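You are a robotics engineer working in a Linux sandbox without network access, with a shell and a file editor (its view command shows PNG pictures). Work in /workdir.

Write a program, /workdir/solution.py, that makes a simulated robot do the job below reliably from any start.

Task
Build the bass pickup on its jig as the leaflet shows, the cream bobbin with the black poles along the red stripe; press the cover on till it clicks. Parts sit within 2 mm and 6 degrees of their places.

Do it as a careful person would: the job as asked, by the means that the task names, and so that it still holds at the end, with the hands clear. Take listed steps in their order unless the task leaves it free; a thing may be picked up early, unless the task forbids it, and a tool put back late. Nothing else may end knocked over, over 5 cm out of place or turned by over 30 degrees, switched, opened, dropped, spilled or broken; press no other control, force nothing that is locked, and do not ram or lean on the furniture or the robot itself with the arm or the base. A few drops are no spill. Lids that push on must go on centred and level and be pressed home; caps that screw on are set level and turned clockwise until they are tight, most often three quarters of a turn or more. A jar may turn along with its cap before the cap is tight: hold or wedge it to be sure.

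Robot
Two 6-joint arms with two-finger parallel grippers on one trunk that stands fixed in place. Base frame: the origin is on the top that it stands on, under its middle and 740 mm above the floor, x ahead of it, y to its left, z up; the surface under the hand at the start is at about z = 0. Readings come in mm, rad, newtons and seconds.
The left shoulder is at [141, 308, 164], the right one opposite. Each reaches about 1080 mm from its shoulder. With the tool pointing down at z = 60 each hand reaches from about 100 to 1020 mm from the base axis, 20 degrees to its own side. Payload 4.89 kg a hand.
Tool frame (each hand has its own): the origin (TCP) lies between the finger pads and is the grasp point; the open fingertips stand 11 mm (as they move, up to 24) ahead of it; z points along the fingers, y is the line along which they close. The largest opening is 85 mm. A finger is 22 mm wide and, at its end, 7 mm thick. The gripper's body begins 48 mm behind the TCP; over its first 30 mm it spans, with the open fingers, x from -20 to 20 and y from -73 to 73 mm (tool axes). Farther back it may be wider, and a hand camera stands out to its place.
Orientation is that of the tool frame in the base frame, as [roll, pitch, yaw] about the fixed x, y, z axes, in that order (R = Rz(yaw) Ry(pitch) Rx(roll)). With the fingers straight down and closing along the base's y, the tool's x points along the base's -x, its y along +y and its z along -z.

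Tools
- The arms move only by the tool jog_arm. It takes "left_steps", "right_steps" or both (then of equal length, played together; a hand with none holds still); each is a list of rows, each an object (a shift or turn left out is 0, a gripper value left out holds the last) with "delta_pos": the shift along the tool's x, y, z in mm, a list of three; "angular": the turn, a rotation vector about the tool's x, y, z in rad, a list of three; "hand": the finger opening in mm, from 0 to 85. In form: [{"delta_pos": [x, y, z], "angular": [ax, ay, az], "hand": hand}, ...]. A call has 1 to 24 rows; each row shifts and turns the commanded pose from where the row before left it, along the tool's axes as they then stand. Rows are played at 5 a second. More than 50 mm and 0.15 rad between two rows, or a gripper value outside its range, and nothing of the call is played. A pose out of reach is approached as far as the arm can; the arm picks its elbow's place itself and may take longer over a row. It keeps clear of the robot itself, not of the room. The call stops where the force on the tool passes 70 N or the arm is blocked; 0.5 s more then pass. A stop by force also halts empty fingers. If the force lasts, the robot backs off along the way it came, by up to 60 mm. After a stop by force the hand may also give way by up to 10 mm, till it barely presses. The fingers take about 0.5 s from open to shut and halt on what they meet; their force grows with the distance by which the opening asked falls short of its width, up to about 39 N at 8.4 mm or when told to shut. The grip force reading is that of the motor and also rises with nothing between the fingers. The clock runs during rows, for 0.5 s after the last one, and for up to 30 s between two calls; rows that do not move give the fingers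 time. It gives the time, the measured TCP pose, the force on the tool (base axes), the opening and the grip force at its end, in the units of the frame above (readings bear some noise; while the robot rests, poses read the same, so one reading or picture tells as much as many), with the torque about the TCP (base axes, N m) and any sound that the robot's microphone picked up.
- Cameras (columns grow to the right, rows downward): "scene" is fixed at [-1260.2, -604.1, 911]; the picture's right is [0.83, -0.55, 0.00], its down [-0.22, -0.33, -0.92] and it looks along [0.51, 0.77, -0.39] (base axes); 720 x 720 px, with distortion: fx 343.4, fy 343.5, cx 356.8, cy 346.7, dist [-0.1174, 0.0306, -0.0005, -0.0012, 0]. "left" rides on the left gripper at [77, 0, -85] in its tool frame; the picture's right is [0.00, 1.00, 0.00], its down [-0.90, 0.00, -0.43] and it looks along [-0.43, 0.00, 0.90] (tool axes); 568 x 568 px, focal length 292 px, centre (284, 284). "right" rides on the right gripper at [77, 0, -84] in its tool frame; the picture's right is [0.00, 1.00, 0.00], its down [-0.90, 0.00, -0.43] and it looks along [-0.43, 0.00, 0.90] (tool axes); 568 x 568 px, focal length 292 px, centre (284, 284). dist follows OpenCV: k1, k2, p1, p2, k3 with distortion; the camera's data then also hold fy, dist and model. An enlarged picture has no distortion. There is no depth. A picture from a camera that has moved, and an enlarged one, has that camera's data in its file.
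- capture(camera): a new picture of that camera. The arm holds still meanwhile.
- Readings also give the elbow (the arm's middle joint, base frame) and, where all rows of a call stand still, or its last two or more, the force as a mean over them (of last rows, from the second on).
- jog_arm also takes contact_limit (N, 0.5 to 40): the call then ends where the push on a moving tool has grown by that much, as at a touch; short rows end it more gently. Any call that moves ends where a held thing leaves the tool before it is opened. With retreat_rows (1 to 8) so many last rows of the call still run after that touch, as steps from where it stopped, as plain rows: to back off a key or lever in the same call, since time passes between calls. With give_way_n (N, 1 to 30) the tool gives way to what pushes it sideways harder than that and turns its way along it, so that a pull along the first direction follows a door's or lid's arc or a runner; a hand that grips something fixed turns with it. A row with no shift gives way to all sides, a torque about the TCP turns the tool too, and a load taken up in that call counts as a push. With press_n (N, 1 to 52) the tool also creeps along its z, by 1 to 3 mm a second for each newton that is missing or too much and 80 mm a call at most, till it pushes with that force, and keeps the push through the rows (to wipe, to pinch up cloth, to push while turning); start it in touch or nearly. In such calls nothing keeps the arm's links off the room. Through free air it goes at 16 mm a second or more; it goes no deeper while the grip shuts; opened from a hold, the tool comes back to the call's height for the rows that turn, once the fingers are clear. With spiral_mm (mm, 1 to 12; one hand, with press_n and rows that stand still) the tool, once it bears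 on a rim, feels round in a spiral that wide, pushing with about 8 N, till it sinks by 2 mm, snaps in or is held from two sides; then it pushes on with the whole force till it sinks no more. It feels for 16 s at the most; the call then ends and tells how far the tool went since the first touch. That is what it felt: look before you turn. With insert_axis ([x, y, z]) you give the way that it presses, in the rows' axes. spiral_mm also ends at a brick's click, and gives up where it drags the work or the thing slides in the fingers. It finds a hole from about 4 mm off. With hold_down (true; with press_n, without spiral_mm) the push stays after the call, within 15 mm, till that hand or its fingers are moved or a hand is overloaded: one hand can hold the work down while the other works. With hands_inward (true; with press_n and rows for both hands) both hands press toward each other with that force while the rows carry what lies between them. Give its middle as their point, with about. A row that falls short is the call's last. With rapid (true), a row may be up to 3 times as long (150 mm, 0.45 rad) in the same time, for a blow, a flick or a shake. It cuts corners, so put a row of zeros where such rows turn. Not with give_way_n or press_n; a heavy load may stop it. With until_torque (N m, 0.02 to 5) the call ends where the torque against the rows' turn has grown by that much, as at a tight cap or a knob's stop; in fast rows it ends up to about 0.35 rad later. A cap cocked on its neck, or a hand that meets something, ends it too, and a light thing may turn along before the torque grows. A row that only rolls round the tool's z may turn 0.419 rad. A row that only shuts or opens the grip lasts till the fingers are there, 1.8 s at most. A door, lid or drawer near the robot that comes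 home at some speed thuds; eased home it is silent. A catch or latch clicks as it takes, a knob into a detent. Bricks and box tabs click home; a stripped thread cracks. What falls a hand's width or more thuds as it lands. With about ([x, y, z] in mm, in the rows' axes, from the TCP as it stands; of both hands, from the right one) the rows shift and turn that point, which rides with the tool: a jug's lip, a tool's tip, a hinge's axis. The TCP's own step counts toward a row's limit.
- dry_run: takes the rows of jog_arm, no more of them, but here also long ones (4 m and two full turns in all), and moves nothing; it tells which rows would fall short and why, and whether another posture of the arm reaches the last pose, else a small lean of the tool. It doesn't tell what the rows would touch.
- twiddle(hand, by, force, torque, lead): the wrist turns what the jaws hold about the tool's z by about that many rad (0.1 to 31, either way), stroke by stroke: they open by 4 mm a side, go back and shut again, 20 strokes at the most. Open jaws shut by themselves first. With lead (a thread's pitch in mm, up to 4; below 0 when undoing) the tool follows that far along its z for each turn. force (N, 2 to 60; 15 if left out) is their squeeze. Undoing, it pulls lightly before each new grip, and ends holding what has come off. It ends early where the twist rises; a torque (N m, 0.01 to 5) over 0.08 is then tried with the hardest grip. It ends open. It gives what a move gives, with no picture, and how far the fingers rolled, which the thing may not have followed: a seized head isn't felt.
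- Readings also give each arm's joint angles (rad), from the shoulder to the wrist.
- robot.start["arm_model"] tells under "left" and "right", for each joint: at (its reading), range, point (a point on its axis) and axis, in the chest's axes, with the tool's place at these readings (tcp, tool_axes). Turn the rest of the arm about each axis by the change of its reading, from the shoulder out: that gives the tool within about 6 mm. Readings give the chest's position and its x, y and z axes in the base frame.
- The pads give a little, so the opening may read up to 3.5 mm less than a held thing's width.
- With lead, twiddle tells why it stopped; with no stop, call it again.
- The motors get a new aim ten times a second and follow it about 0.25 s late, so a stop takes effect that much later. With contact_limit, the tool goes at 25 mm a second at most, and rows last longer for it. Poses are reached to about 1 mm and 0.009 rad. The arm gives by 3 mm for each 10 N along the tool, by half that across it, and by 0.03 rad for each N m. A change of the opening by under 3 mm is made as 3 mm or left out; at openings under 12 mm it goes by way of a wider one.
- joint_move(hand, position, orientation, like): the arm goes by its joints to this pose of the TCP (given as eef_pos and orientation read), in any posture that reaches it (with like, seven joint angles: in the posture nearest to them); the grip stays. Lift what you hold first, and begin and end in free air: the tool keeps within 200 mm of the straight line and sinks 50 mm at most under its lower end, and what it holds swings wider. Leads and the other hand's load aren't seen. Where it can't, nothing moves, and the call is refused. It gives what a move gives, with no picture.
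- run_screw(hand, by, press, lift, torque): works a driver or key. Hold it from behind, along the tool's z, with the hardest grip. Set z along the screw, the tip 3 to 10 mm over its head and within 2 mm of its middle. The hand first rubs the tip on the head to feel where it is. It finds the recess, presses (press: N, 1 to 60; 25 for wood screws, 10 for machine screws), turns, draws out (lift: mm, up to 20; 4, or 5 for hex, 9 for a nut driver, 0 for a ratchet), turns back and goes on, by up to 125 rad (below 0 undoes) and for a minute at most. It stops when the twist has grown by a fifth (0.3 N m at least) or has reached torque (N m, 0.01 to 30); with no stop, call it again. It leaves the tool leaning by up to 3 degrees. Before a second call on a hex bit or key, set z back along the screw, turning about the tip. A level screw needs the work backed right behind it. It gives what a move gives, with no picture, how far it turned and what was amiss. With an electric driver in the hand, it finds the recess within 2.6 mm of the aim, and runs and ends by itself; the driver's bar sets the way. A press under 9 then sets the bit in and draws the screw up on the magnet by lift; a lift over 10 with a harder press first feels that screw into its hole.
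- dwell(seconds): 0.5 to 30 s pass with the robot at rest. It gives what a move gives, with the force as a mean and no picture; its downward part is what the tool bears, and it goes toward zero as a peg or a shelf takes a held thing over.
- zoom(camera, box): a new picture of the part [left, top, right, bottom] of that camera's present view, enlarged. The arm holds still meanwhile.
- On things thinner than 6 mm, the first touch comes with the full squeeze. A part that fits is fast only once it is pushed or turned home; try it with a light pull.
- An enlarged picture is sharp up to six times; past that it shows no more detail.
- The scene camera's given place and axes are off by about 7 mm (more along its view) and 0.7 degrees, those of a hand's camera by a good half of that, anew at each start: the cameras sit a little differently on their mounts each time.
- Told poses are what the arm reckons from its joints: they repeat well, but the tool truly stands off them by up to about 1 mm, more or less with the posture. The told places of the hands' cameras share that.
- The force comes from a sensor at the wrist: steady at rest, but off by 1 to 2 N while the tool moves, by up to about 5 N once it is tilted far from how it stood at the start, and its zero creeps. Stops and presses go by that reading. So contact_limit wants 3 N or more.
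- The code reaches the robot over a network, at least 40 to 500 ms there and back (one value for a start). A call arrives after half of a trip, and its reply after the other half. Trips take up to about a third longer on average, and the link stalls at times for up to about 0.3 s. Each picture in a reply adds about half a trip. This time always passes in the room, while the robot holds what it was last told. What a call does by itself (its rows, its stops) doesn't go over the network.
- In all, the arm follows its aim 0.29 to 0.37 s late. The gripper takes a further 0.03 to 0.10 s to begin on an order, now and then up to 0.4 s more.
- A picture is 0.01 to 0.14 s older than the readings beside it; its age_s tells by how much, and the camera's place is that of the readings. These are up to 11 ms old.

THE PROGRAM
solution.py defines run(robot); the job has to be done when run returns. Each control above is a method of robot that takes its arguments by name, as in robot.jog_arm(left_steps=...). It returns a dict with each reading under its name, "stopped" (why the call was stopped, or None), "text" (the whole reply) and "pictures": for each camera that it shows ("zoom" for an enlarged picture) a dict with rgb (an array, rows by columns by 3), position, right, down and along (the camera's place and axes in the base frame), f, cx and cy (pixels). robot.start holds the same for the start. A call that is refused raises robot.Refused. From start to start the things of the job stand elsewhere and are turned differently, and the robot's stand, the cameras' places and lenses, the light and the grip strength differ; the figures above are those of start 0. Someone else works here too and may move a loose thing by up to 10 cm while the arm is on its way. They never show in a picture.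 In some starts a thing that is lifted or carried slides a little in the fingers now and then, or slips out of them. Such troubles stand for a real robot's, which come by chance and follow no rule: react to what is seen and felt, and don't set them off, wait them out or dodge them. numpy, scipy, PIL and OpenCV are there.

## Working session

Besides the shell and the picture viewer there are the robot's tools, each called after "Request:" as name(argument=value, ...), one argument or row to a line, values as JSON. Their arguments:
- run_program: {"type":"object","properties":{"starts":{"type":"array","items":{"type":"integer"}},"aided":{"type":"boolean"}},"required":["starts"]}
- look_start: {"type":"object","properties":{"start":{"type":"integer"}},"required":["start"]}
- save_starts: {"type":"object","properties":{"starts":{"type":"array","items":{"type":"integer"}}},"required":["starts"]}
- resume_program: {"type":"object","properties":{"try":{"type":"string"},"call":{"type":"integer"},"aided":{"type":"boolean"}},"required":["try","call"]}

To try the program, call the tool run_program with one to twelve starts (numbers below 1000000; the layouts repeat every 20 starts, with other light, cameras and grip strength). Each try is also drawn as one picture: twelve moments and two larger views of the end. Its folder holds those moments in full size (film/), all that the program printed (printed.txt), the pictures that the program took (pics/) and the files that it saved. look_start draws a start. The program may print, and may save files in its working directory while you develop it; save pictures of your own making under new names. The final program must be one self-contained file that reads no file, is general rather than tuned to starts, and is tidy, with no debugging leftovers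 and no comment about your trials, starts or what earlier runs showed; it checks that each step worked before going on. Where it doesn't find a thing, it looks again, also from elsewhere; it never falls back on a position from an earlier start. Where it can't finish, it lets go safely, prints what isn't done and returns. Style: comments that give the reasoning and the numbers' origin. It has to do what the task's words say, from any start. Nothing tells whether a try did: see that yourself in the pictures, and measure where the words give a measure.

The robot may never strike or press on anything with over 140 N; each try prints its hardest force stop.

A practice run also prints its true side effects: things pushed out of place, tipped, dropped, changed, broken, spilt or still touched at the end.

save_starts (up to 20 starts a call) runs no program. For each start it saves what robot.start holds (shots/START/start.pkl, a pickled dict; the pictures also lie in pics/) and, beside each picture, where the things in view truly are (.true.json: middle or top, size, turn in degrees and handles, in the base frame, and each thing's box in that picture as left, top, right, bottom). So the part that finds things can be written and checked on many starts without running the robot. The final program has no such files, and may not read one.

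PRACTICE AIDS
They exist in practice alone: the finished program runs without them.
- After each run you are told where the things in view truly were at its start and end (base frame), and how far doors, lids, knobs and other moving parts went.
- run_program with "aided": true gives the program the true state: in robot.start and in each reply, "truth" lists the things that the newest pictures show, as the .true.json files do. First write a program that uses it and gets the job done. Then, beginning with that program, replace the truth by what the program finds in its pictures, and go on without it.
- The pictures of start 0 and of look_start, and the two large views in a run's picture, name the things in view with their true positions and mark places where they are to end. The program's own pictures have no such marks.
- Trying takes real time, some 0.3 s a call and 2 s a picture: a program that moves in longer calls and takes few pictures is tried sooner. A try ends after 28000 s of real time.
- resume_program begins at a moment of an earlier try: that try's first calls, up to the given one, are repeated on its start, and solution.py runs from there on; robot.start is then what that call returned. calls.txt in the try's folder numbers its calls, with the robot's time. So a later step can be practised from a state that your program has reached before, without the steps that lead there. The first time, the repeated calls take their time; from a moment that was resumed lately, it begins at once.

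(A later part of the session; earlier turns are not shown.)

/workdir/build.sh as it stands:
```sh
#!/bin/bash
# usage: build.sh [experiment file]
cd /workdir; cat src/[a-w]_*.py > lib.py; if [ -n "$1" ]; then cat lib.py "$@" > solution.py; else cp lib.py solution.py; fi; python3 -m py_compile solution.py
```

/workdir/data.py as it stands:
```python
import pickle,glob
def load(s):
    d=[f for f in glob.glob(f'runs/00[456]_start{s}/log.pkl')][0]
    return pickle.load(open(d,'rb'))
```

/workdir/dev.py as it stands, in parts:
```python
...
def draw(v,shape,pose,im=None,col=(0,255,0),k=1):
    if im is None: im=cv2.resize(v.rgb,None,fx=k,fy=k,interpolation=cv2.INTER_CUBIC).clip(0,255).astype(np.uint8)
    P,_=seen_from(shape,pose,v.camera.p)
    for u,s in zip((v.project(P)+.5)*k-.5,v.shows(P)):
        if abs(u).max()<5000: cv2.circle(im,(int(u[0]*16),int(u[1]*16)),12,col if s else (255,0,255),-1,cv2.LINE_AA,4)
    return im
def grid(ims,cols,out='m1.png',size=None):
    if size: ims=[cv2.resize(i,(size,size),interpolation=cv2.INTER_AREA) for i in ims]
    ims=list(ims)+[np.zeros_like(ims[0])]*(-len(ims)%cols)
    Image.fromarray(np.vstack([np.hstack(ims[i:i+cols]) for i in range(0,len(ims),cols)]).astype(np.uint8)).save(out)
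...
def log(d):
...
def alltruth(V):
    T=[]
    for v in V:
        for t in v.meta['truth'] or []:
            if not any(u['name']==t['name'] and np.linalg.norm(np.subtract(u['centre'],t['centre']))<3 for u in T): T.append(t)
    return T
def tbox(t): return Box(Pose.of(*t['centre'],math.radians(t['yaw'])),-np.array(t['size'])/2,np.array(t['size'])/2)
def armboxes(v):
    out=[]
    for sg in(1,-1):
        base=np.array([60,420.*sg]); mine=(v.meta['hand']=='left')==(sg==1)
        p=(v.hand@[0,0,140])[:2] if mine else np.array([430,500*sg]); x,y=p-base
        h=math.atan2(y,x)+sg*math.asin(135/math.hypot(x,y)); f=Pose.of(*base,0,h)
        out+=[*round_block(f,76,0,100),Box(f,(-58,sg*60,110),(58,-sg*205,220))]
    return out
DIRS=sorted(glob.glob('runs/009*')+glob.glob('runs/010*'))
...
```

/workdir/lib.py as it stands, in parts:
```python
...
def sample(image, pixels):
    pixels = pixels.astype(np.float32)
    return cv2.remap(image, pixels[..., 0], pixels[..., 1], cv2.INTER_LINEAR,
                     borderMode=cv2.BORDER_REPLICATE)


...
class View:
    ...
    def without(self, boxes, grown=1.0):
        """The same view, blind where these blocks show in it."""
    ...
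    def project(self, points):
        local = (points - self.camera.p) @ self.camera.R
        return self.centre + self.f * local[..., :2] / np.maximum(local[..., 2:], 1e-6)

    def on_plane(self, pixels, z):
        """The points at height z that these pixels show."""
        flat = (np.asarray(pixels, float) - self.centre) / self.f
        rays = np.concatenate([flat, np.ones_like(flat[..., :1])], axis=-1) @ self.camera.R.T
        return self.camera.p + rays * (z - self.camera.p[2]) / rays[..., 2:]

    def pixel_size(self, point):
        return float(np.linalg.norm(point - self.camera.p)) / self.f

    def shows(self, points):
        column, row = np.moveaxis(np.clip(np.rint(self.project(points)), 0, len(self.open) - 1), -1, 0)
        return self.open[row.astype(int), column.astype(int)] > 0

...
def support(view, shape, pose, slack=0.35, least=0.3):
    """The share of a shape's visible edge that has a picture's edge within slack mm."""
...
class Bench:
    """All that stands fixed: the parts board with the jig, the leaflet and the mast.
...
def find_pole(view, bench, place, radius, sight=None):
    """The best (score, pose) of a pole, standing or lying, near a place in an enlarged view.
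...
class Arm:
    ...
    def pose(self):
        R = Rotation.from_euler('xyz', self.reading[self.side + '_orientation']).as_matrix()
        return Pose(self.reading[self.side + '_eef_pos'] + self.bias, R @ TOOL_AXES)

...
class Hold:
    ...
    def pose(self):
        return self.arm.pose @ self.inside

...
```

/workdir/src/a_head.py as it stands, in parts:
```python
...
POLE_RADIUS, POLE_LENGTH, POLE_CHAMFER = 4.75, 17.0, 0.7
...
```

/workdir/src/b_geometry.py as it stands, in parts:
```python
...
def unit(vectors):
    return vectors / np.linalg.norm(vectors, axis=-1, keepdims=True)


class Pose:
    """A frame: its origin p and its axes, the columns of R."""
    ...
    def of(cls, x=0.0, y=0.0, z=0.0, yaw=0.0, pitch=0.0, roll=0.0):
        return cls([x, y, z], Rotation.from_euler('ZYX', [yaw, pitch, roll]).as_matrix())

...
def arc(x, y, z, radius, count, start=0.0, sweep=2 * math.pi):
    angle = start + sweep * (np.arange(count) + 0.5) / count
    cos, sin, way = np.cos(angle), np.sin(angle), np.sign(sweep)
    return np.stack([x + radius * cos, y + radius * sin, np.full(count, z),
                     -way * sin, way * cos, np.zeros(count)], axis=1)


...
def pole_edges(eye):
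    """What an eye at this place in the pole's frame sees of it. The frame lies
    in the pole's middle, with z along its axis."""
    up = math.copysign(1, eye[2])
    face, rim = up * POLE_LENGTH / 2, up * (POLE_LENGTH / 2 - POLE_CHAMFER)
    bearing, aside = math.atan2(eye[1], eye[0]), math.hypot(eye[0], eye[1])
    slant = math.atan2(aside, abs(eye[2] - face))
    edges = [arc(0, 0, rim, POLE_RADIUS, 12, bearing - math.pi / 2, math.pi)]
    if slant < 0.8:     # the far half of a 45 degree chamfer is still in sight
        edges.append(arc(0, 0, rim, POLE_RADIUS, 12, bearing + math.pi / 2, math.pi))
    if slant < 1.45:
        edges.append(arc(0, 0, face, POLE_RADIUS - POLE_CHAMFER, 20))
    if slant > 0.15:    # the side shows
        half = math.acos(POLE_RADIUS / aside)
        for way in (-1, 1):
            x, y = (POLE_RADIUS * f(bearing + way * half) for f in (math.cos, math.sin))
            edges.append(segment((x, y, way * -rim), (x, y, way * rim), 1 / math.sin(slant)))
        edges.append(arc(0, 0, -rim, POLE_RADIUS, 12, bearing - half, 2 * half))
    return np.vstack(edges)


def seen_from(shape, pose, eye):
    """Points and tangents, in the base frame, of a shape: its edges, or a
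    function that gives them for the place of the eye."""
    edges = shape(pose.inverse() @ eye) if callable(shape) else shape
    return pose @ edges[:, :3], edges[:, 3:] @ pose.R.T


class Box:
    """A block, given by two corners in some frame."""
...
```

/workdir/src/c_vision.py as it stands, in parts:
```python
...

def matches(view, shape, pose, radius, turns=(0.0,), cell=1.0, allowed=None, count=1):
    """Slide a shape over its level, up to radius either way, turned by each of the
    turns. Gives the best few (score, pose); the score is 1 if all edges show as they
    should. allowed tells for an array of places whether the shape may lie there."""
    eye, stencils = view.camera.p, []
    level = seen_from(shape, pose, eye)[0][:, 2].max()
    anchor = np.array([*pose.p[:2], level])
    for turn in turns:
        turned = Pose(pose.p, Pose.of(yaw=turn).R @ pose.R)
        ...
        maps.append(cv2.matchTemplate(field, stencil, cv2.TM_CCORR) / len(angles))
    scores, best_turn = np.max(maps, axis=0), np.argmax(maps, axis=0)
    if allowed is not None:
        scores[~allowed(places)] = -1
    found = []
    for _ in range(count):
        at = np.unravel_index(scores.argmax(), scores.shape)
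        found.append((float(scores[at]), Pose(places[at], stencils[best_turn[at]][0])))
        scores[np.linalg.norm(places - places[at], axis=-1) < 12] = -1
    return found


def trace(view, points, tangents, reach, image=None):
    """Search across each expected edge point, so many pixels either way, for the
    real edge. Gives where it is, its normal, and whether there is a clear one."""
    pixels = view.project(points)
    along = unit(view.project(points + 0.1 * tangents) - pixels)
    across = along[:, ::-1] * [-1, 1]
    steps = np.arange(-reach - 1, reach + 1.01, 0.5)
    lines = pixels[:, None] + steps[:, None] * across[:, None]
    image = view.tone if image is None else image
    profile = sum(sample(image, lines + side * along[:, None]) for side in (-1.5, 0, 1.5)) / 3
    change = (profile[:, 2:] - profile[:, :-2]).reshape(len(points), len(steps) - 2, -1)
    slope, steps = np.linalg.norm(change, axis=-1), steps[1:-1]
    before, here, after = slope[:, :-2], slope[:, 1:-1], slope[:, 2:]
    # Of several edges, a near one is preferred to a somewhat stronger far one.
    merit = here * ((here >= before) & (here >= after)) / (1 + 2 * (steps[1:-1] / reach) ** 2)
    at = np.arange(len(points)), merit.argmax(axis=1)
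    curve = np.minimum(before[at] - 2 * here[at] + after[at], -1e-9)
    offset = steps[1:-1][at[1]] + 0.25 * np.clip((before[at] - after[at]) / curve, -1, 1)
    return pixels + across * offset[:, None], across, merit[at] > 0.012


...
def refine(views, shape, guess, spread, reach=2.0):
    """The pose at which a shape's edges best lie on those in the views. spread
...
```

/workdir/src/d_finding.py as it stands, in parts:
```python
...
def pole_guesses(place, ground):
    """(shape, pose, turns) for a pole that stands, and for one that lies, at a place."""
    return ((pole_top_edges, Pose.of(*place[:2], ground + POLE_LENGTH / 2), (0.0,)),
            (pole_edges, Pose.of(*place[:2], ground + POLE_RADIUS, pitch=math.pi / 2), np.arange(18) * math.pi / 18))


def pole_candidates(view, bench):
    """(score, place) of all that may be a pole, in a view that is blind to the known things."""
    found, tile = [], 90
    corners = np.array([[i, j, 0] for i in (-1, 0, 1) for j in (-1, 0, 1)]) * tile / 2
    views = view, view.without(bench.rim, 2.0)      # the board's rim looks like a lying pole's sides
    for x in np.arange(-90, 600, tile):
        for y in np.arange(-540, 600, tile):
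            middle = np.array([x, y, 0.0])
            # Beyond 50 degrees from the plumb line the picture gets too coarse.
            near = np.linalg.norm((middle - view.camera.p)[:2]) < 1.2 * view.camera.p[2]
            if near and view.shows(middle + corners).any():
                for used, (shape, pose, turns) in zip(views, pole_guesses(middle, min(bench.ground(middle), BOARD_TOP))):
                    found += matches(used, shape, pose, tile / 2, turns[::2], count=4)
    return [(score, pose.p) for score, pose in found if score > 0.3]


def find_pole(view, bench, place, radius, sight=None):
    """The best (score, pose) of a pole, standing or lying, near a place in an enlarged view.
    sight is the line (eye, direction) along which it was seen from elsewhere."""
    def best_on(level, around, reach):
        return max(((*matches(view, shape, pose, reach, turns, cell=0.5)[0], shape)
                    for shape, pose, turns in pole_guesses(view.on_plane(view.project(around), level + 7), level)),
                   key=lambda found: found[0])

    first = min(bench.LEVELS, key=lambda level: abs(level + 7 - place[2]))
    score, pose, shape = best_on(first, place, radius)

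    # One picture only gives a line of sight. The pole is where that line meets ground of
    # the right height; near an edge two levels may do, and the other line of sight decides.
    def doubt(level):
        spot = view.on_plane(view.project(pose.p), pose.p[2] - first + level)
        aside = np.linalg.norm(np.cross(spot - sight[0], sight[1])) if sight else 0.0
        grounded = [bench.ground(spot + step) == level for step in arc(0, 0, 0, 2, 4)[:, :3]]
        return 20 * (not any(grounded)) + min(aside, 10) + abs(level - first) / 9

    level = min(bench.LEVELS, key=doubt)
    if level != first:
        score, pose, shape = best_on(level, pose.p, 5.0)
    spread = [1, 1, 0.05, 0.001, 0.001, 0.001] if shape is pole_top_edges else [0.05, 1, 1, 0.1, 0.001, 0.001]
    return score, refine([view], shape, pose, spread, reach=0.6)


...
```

View /workdir/m1.png

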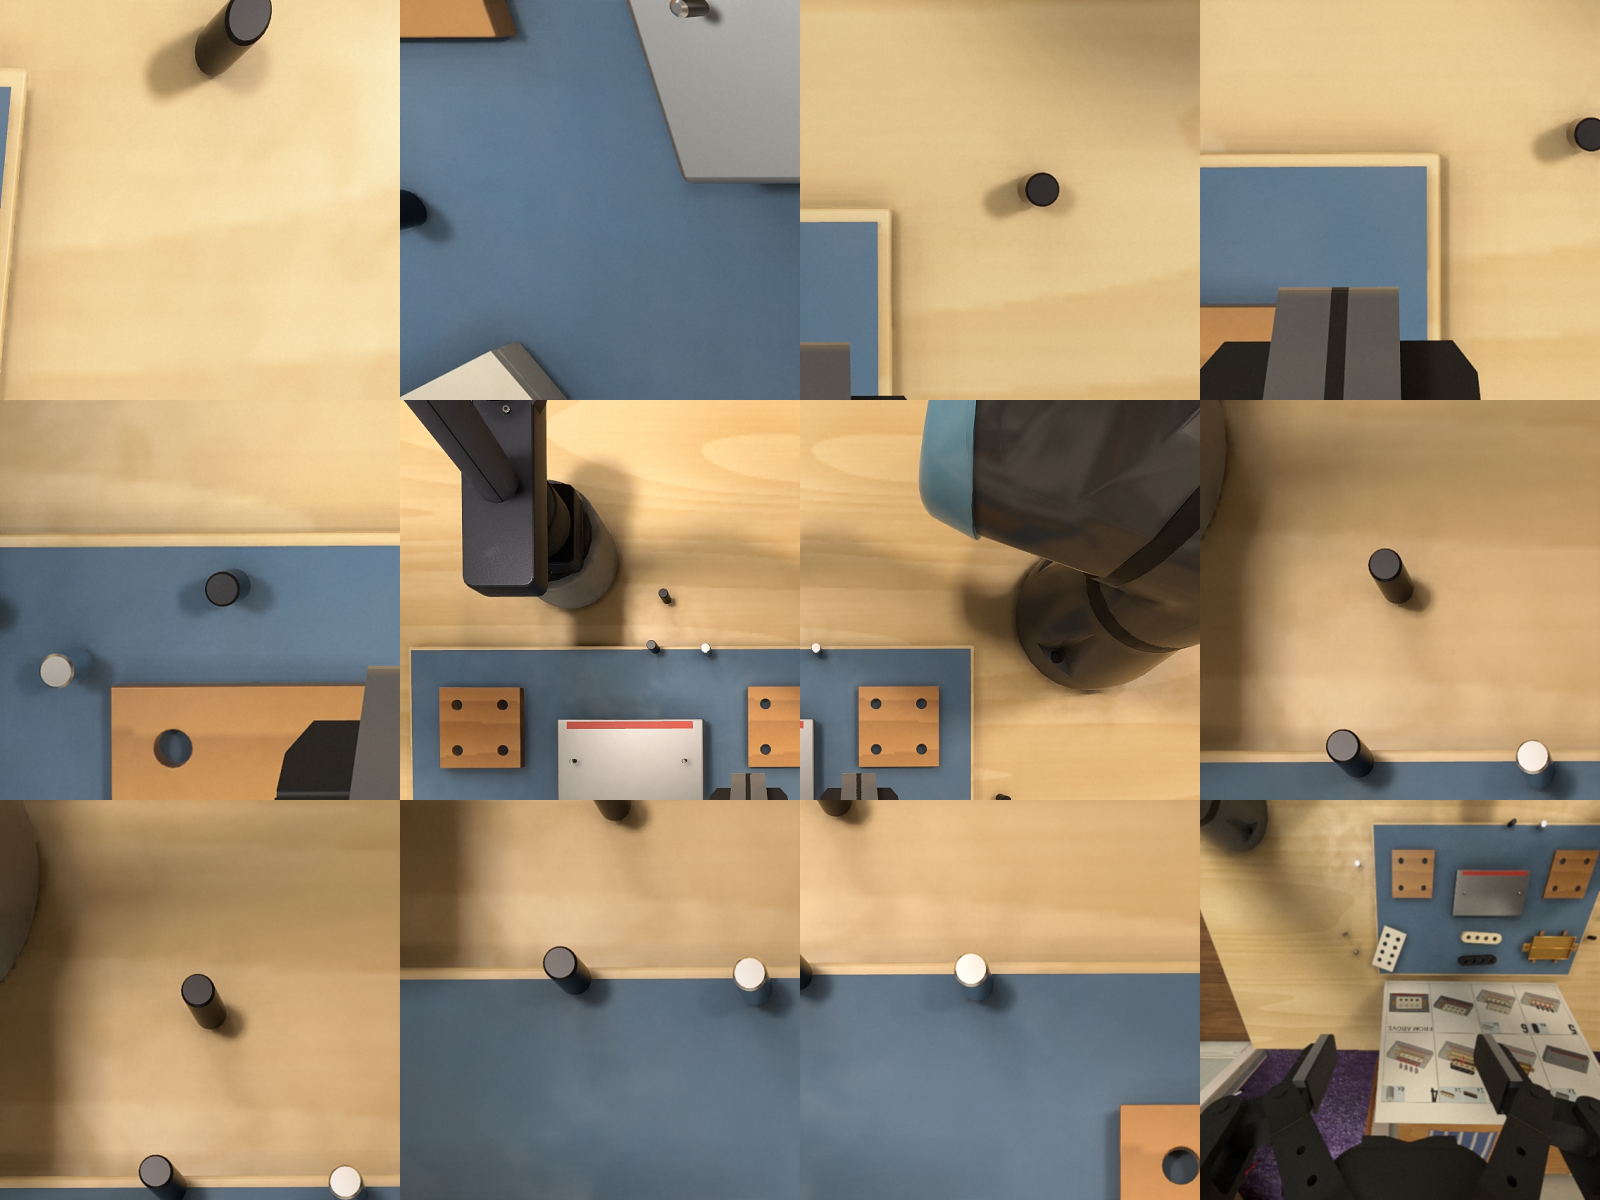

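```bash
cd /workdir && cat > t18.py <<'E'
from dev import *
from collections import Counter
for d in DIRS[:2]:
    V,I=log(d)
    print(d,len(V),Counter(v.tag for v in V))
    print([(v.tag,round(v.f)) for v in V][:60])
    print([t for t in alltruth(V) if 'pole' in t['name']][:2])
print(len(DIRS)); 
import os; print(os.cpu_count())
E
python3 t18.py
```

```text
runs/009_start21 37 Counter({'cal': 10, 'pole0': 7, 'pole1': 6, 'half0': 4, 'half1': 4, 'wide0': 2, 'wide1': 2, '': 1, 'mast': 1})
[('', 292), ('cal', 699), ('cal', 702), ('cal', 596), ('cal', 550), ('cal', 594), ('wide0', 292), ('half0', 502), ('half0', 502), ('pole0', 1762), ('pole0', 1762), ('pole0', 1762), ('wide1', 292), ('half1', 502), ('half1', 502), ('pole1', 1762), ('pole1', 1762), ('cal', 705), ('cal', 699), ('cal', 596), ('cal', 549), ('cal', 590), ('wide0', 292), ('half0', 502), ('half0', 502), ('pole0', 1762), ('pole0', 1762), ('pole0', 1762), ('pole0', 1762), ('wide1', 292), ('half1', 502), ('half1', 502), ('pole1', 1762), ('pole1', 1762), ('pole1', 1762), ('pole1', 1762), ('mast', 292)]
[{'name': 'black pole piece', 'centre': [171.0, 4.0, 18.0], 'size': [10.0, 10.0, 17.0], 'yaw': 10.0, 'tilt': 0, 'foot_top_z': [9.0, 26.0]}, {'name': 'black pole piece', 'centre': [260.0, 318.0, 9.0], 'size': [10.0, 10.0, 17.0], 'yaw': 10.0, 'tilt': 0, 'foot_top_z': [0.0, 17.0]}]
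runs/009_start22 44 Counter({'pole0': 11, 'cal': 10, 'pole1': 9, 'half0': 4, 'half1': 4, 'wide0': 2, 'wide1': 2, '': 1, 'mast': 1})
[('', 292), ('cal', 693), ('cal', 696), ('cal', 590), ('cal', 543), ('cal', 588), ('wide0', 292), ('half0', 502), ('half0', 502), ('pole0', 1762), ('pole0', 1762), ('pole0', 1762), ('pole0', 1762), ('pole0', 1608), ('pole0', 1762), ('wide1', 292), ('half1', 502), ('half1', 502), ('pole1', 1762), ('pole1', 1762), ('pole1', 1762), ('pole1', 1762), ('pole1', 1762), ('cal', 693), ('cal', 699), ('cal', 592), ('cal', 547), ('cal', 598), ('wide0', 292), ('half0', 502), ('half0', 502), ('pole0', 1744), ('pole0', 1762), ('pole0', 1762), ('pole0', 1762), ('pole0', 1657), ('wide1', 292), ('half1', 502), ('half1', 502), ('pole1', 1762), ('pole1', 1762), ('pole1', 1762), ('pole1', 1762), ('mast', 292)]
[{'name': 'black pole piece', 'centre': [171.0, -25.0, 18.0], 'size': [10.0, 10.0, 17.0], 'yaw': -126.0, 'tilt': 0, 'foot_top_z': [9.0, 26.0]}, {'name': 'black pole piece', 'centre': [306.0, 141.0, 18.0], 'size': [10.0, 10.0, 17.0], 'yaw': 69.0, 'tilt': 0, 'foot_top_z': [9.0, 26.0]}]
12
2
```

```bash
cd /workdir && cat > t18.py <<'E'
from dev import *
import sys
out=[]
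for d in sorted(glob.glob('runs/009*')+glob.glob('runs/010*')+glob.glob('runs/015*')):
    V,I=log(d); T=alltruth(V); P=[t for t in T if 'pole' in t['name']]
    other=[tbox(t) for t in T if any(k in t['name'] for k in ('bobbin','cover','baseplate'))]
    for i,v in enumerate(V):
        if not (v.tag in('pole0','pole1') or (v.tag in ('scan','again') and v.f>900)): continue
        b=Bench(v.jig)
        c=v.on_plane(np.array([284,284.]),12)
        near=[t for t in P if v.shows(np.array(t['centre']))]
        base=v.without(b.fixtures+other+armboxes(v))
        for t in near:
            place=np.array(t['centre'],float)
            s,p=find_pole(base,b,place,8)
            out.append((d,i,'T',s,p.p,p.R,np.linalg.norm((p.p-place)[:2]),t['name'][:3],t['tilt']))
        hid=base.without([Box(Pose.of(*np.array(t['centre'])+[-.6,0,0],math.radians(t['yaw'])),-np.array(t['size'])/2,np.array(t['size'])/2) for t in P])
        for place in [c]+[np.array(t['centre'],float) for t in near]:
            s,p=find_pole(hid,b,place,15)
            if s>0.3: out.append((d,i,'F',s,p.p,p.R,min(np.linalg.norm((p.p-t['centre'])[:2]) for t in P),'',0))
    print(d,len(out),flush=True)
pickle.dump(out,open('cand.pkl','wb'))
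E
time python3 t18.py
```

```text
runs/009_start21 30
runs/009_start22 77
runs/009_start29 97
runs/009_start33 161
runs/010_start20 208
runs/010_start23 266
runs/010_start30 302
runs/010_start31 336
runs/010_start32 359
runs/010_start34 426
runs/010_start35 460
runs/010_start37 486
runs/015_start0 532
runs/015_start6 599
real	0m44.902s
user	0m44.007s
sys	0m1.024s
```

```bash
cd /workdir && cat > t19.py <<'E'
from dev import *
C=pickle.load(open('cand.pkl','rb'))
def crisp(view,pose,far=1.0,k=3.0,thr=0.012):
    shape=pole_edges if abs(pose.R[2,2])<.7 else pole_top_edges
    points,tangents=seen_from(shape,pose,view.camera.p)
    seen=view.shows(points)
    if seen.mean()<.4: return 0
    pixels=view.project(points); along=unit(view.project(points+.1*tangents)-pixels); across=along[:,::-1]*[-1,1]
    steps=np.arange(-16,17)*0.5
    lines=pixels[:,None]+steps[:,None]*across[:,None]
    prof=sum(sample(view.tone,lines+s*along[:,None]) for s in(-1.5,0,1.5))/3
    slope=np.linalg.norm(prof[:,2:]-prof[:,:-2],axis=-1); st=steps[1:-1]
    peak=slope[:,np.abs(st)<=2].max(1); low=np.percentile(slope,25,axis=1)
    return float(((peak>thr)&(peak>k*low)&seen).mean())
rows=[];last=None
for d,i,lab,s,p,R,e,name,tilt in C:
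    if d!=last: V,I=log(d); last=d
    v=V[i]; pose=Pose(p,R); shape=pole_edges if abs(R[2,2])<.7 else pole_top_edges
    if lab=='T' and e>3: lab='M'
    rows.append((d,i,lab,s,support(v,shape,pose,slack=.25),crisp(v,pose,k=3),crisp(v,pose,k=4,thr=.02),crisp(v,pose,k=3,thr=.03),e,name,tilt,p,R))
pickle.dump(rows,open('cand2.pkl','wb'))
for lab in 'TMF':
    A=np.array([r[3:8] for r in rows if r[2]==lab]); print(lab,len(A)); print(np.percentile(A,[0,1,5,25,50,75,95,99,100],axis=0).T)
E
time python3 t19.py
```

```text
T 335
[[0.24 0.29 0.43 0.58 0.73 0.79 0.85 0.88 0.91]
 [0.19 0.29 0.39 0.73 0.84 0.92 0.98 1.   1.  ]
 [0.   0.31 0.58 0.91 0.96 0.98 1.   1.   1.  ]
 [0.   0.26 0.48 0.87 0.94 0.96 1.   1.   1.  ]
 [0.   0.27 0.55 0.88 0.94 0.98 1.   1.   1.  ]]
M 20
[[0.   0.   0.   0.   0.   0.27 0.49 0.55 0.56]
 [0.   0.   0.   0.   0.   0.32 0.54 0.81 0.88]
 [0.   0.   0.   0.   0.   0.32 0.52 0.61 0.63]
 [0.   0.   0.   0.   0.   0.12 0.42 0.45 0.46]
 [0.   0.   0.   0.   0.   0.19 0.47 0.51 0.52]]
F 244
[[0.3  0.3  0.31 0.33 0.36 0.39 0.43 0.47 0.51]
 [0.12 0.22 0.29 0.36 0.42 0.48 0.57 0.61 0.69]
 [0.   0.01 0.06 0.12 0.22 0.33 0.52 0.66 0.73]
 [0.   0.   0.   0.04 0.08 0.19 0.35 0.49 0.61]
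 [0.   0.   0.   0.04 0.12 0.26 0.46 0.62 0.67]]
real	0m3.957s
user	0m3.214s
sys	0m0.869s
```

```bash
cd /workdir && cat > t20.py <<'E'
from dev import *
R_=pickle.load(open('cand2.pkl','rb'))
T=sorted([r for r in R_ if r[2]=='T'],key=lambda r:r[6])[:18]
F=sorted([r for r in R_ if r[2]!='T'],key=lambda r:-r[6])[:18]
ims=[];cache={}
for r in T+F:
    d,i=r[:2]
    if d not in cache: cache[d]=log(d)[0]
    v=cache[d][i]; pose=Pose(r[11],r[12]); shape=pole_edges if abs(pose.R[2,2])<.7 else pole_top_edges
    im=draw(v,shape,pose); c=v.project(pose.p).astype(int); h=int(17/v.pixel_size(pose.p))
    im=cv2.copyMakeBorder(im,h,h,h,h,cv2.BORDER_CONSTANT); c=np.clip(c,0,567)
    im=cv2.resize(im[c[1]:c[1]+2*h,c[0]:c[0]+2*h],(250,250),interpolation=cv2.INTER_AREA)
    cv2.putText(im,'%s %.2f %.2f %.1f'%(r[2],r[3],r[6],r[8]),(3,14),0,.5,(255,0,0),1); ims.append(im)
grid(ims,6)
E
python3 t20.py
```

```text
bash:  3851 Killed                     python3 t20.py
```

View /workdir/m1.png

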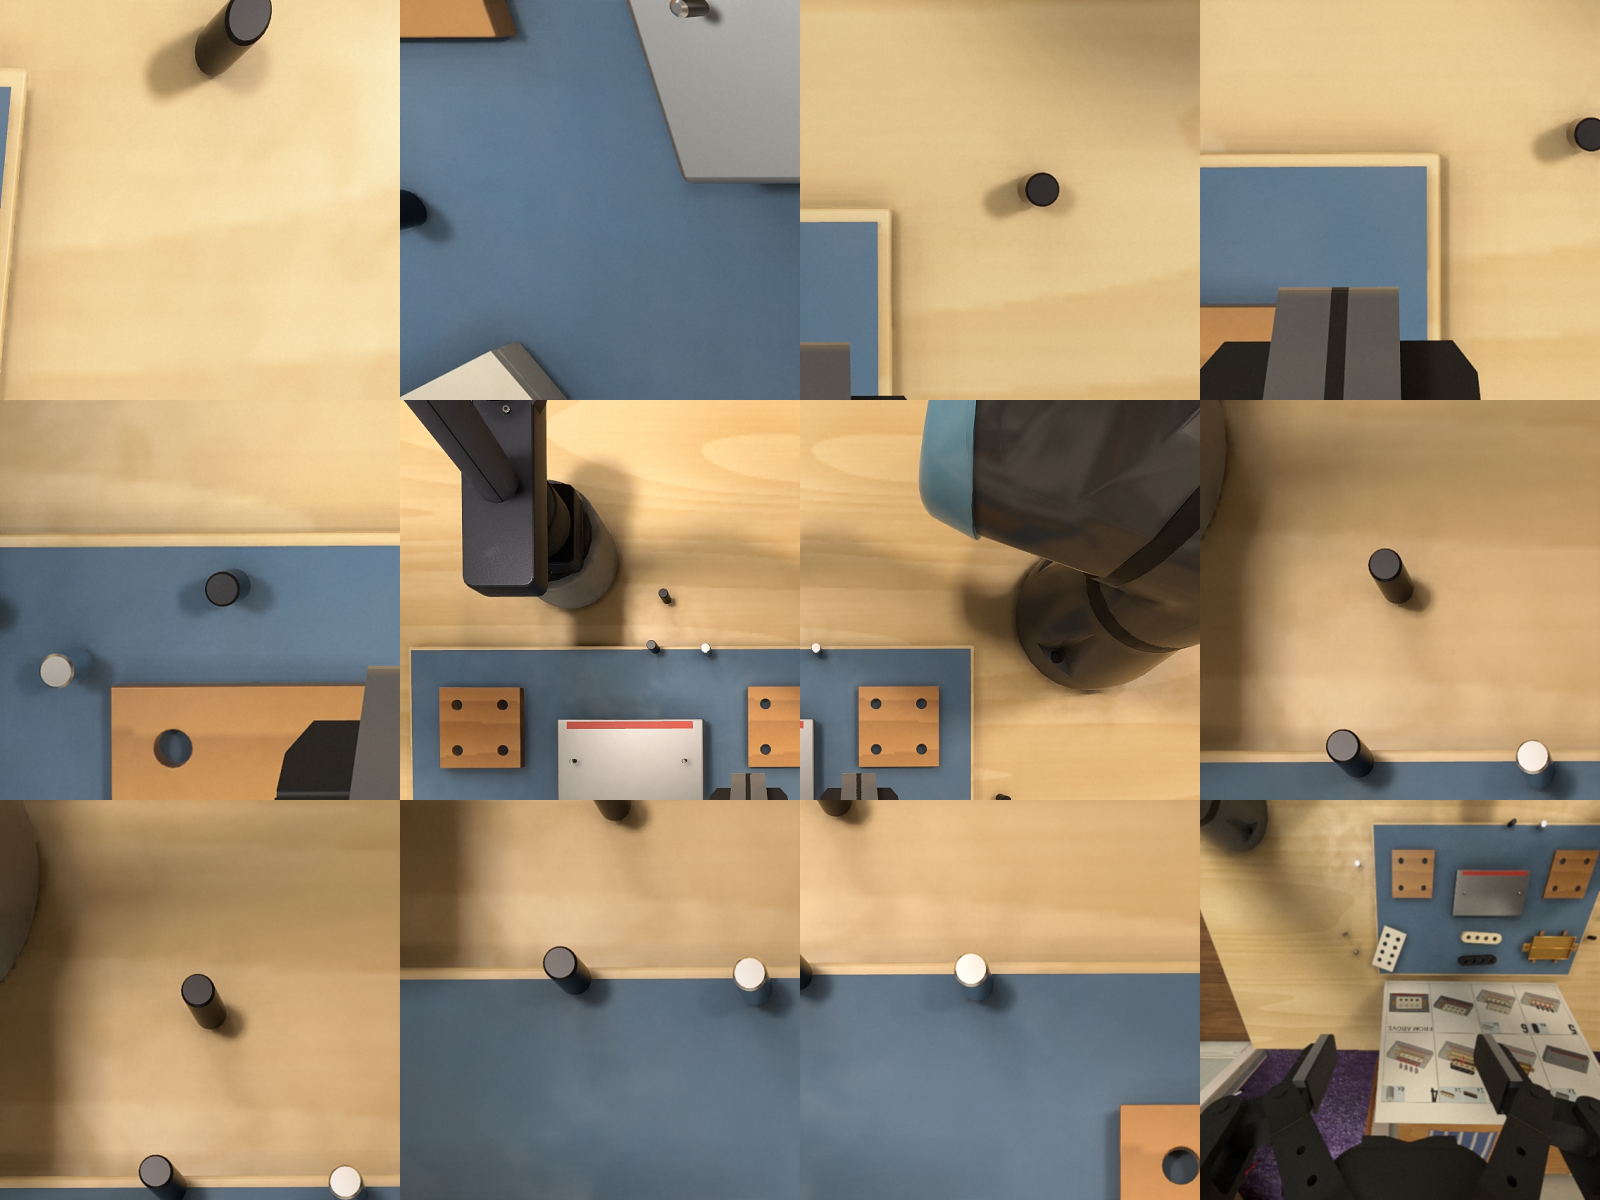

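```bash
cd /workdir && cat > t20.py <<'E'
from dev import *
R_=pickle.load(open('cand2.pkl','rb'))
T=sorted([r for r in R_ if r[2]=='T'],key=lambda r:r[6])[:18]
F=sorted([r for r in R_ if r[2]!='T'],key=lambda r:-r[6])[:18]
A=T+F; ims=[None]*len(A); last=None
for k in sorted(range(len(A)),key=lambda k:A[k][0]):
    r=A[k]; d,i=r[:2]
    if d!=last: V=None; V=log(d)[0]; last=d
    v=V[i]; pose=Pose(r[11],r[12]); shape=pole_edges if abs(pose.R[2,2])<.7 else pole_top_edges
    im=draw(v,shape,pose); c=v.project(pose.p).astype(int); h=min(280,int(17/v.pixel_size(pose.p)))
    im=cv2.copyMakeBorder(im,h,h,h,h,cv2.BORDER_CONSTANT); c=np.clip(c,0,567)
    im=cv2.resize(im[c[1]:c[1]+2*h,c[0]:c[0]+2*h],(220,220),interpolation=cv2.INTER_AREA)
    cv2.putText(im,'%s %.2f %.2f %.1f'%(r[2],r[3],r[6],r[8]),(3,14),0,.5,(255,0,0),1); ims[k]=im
grid(ims,6)
E
python3 t20.py
```

```text
(no output)
```

View /workdir/m1.png

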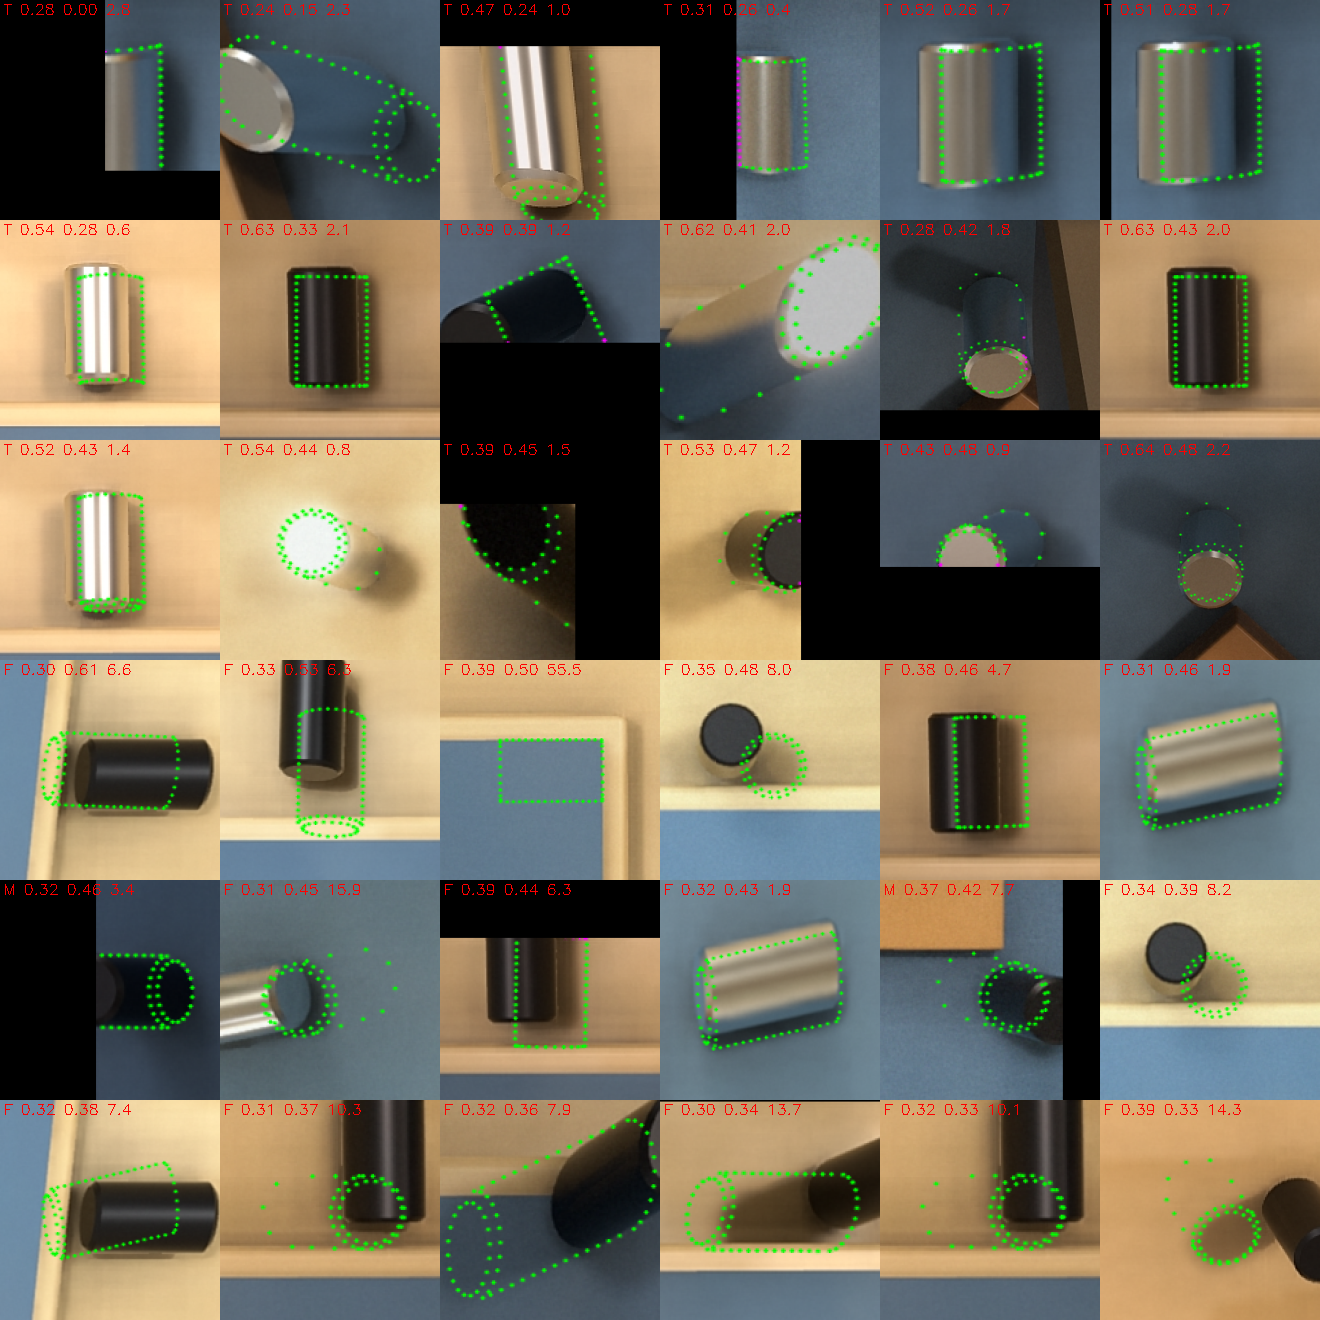

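```bash
cd /workdir && python3 - <<'E'
import re
def sub(f,a,b):
    s=open(f).read(); assert s.count(a)==1,(f,a,s.count(a)); open(f,'w').write(s.replace(a,b))
sub('src/b_geometry.py','''    if slant < 1.45:
        edges.append(arc(0, 0, face, POLE_RADIUS - POLE_CHAMFER, 20))
''','''    else:               # and from here on, the chamfer at the other end
        edges.append(arc(0, 0, -face, POLE_RADIUS - POLE_CHAMFER, 10, bearing - 1.2, 2.4))
    if slant < 1.45:
        edges.append(arc(0, 0, face, POLE_RADIUS - POLE_CHAMFER, 20))
    else:
        edges.append(arc(0, 0, face, POLE_RADIUS - POLE_CHAMFER, 10, bearing - 1.2, 2.4))
''')
sub('src/c_vision.py','allowed=None, count=1):','allowed=None, count=1, apart=12.0):')
sub('src/c_vision.py','axis=-1) < 12] = -1','axis=-1) < apart] = -1')
sub('src/c_vision.py','''def trace(view, points, tangents, reach, image=None):
    """Search across each expected edge point, so many pixels either way, for the
    real edge. Gives where it is, its normal, and whether there is a clear one."""
    pixels = view.project(points)
    along = unit(view.project(points + 0.1 * tangents) - pixels)
    across = along[:, ::-1] * [-1, 1]
    steps = np.arange(-reach - 1, reach + 1.01, 0.5)
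    lines = pixels[:, None] + steps[:, None] * across[:, None]
    image = view.tone if image is None else image
    profile = sum(sample(image, lines + side * along[:, None]) for side in (-1.5, 0, 1.5)) / 3
    change = (profile[:, 2:] - profile[:, :-2]).reshape(len(points), len(steps) - 2, -1)
    slope, steps = np.linalg.norm(change, axis=-1), steps[1:-1]
    before''','''def slopes(view, points, tangents, reach):
    """How fast the tone changes along a line across each expected edge point, so many pixels
    either way. Gives the points' pixels, the lines' directions, the steps along them and the slopes."""
    pixels = view.project(points)
    along = unit(view.project(points + 0.1 * tangents) - pixels)
    across = along[:, ::-1] * [-1, 1]
    steps = np.arange(-reach - 1, reach + 1.01, 0.5)
    lines = pixels[:, None] + steps[:, None] * across[:, None]
    profile = sum(sample(view.tone, lines + side * along[:, None]) for side in (-1.5, 0, 1.5)) / 3
    return pixels, across, steps[1:-1], np.linalg.norm(profile[:, 2:] - profile[:, :-2], axis=-1)


def trace(view, points, tangents, reach):
    """Search across each expected edge point for the real edge. Gives where
    it is, its normal, and whether there is a clear one."""
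    pixels, across, steps, slope = slopes(view, points, tangents, reach)
    before''')
s=open('src/c_vision.py').read()
s+='''

def crispness(view, shape, pose):
    """The share of a shape's edge that shows as a sharp one; that of a shadow is some mm wide."""
    points, tangents = seen_from(shape, pose, view.camera.p)
    _, _, steps, slope = slopes(view, points, tangents, 7)
    peak = slope[:, np.abs(steps) <= 2].max(axis=1)
    return float(((peak > 0.02) & (peak > 4 * np.percentile(slope, 25, axis=1)) & view.shows(points)).mean())
'''
open('src/c_vision.py','w').write(s)
sub('src/d_finding.py','''    def best_on(level, around, reach):
        return max(((*matches(view, shape, pose, reach, turns, cell=0.5)[0], shape)
                    for shape, pose, turns in pole_guesses(view.on_plane(view.project(around), level + 7), level)),
                   key=lambda found: found[0])

    first = min(bench.LEVELS, key=lambda level: abs(level + 7 - place[2]))
    score, pose, shape = best_on(first, place, radius)
''','''    def best_on(level, around, reach):
        # Its shadow and its chamfer give good matches 1 or 2 mm beside the right one; sharpness decides.
        found = []
        for shape, guess, turns, spread in pole_guesses(view.on_plane(view.project(around), level + 7), level):
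            for score, pose in matches(view, shape, guess, reach, turns, cell=0.5, count=5, apart=0.9):
                pose = refine([view], shape, pose, spread, reach=0.6)
                found.append(((score + crispness(view, shape, pose)) / 2, pose))
        return max(found, key=lambda entry: entry[0])

    first = min(bench.LEVELS, key=lambda level: abs(level + 7 - place[2]))
    score, pose = best_on(first, place, radius)
''')
sub('src/d_finding.py','''    if level != first:
        score, pose, shape = best_on(level, pose.p, 5.0)
    spread = [1, 1, 0.05, 0.001, 0.001, 0.001] if shape is pole_top_edges else [0.05, 1, 1, 0.1, 0.001, 0.001]
    return score, refine([view], shape, pose, spread, reach=0.6)
''','''    return (score, pose) if level == first else best_on(level, pose.p, 5.0)
''')
sub('src/d_finding.py','''    """(shape, pose, turns) for a pole that stands, and for one that lies, at a place."""
    return ((pole_top_edges, Pose.of(*place[:2], ground + POLE_LENGTH / 2), (0.0,)),
            (pole_edges, Pose.of(*place[:2], ground + POLE_RADIUS, pitch=math.pi / 2), np.arange(18) * math.pi / 18))
''','''    """(shape, pose, turns, spread) for a pole that stands, and for one that lies, at a place."""
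    return ((pole_top_edges, Pose.of(*place[:2], ground + POLE_LENGTH / 2), (0.0,),
             [1, 1, 0.05, 0.001, 0.001, 0.001]),
            (pole_edges, Pose.of(*place[:2], ground + POLE_RADIUS, pitch=math.pi / 2), np.arange(18) * math.pi / 18,
             [0.05, 1, 1, 0.1, 0.001, 0.001]))
''')
sub('src/d_finding.py','for used, (shape, pose, turns) in zip','for used, (shape, pose, turns, _) in zip')
E
./build.sh x_dev.py; time python3 t18.py >/dev/null; python3 t19.py; python3 t20.py
```

```text
T 335
[[0.27 0.37 0.53 0.74 0.82 0.87 0.91 0.93 0.95]
 [0.11 0.33 0.46 0.79 0.85 0.92 0.98 1.   1.  ]
 [0.   0.49 0.66 0.94 0.96 0.99 1.   1.   1.  ]
 [0.   0.46 0.64 0.9  0.94 0.96 1.   1.   1.  ]
 [0.   0.49 0.64 0.92 0.94 0.98 1.   1.   1.  ]]
M 20
[[0.   0.   0.   0.   0.   0.22 0.43 0.53 0.56]
 [0.   0.   0.   0.   0.   0.23 0.36 0.52 0.56]
 [0.   0.   0.   0.   0.   0.4  0.61 0.63 0.63]
 [0.   0.   0.   0.   0.   0.26 0.51 0.59 0.61]
 [0.   0.   0.   0.   0.   0.18 0.56 0.6  0.61]]
F 49
[[0.3  0.3  0.3  0.31 0.32 0.35 0.51 0.52 0.52]
 [0.15 0.16 0.21 0.3  0.36 0.41 0.75 0.81 0.81]
 [0.38 0.39 0.41 0.47 0.55 0.63 1.   1.   1.  ]
 [0.21 0.23 0.29 0.35 0.43 0.53 0.99 1.   1.  ]
 [0.27 0.28 0.33 0.38 0.46 0.57 1.   1.   1.  ]]
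real	4m6.450s
user	4m5.903s
sys	0m0.632s
```

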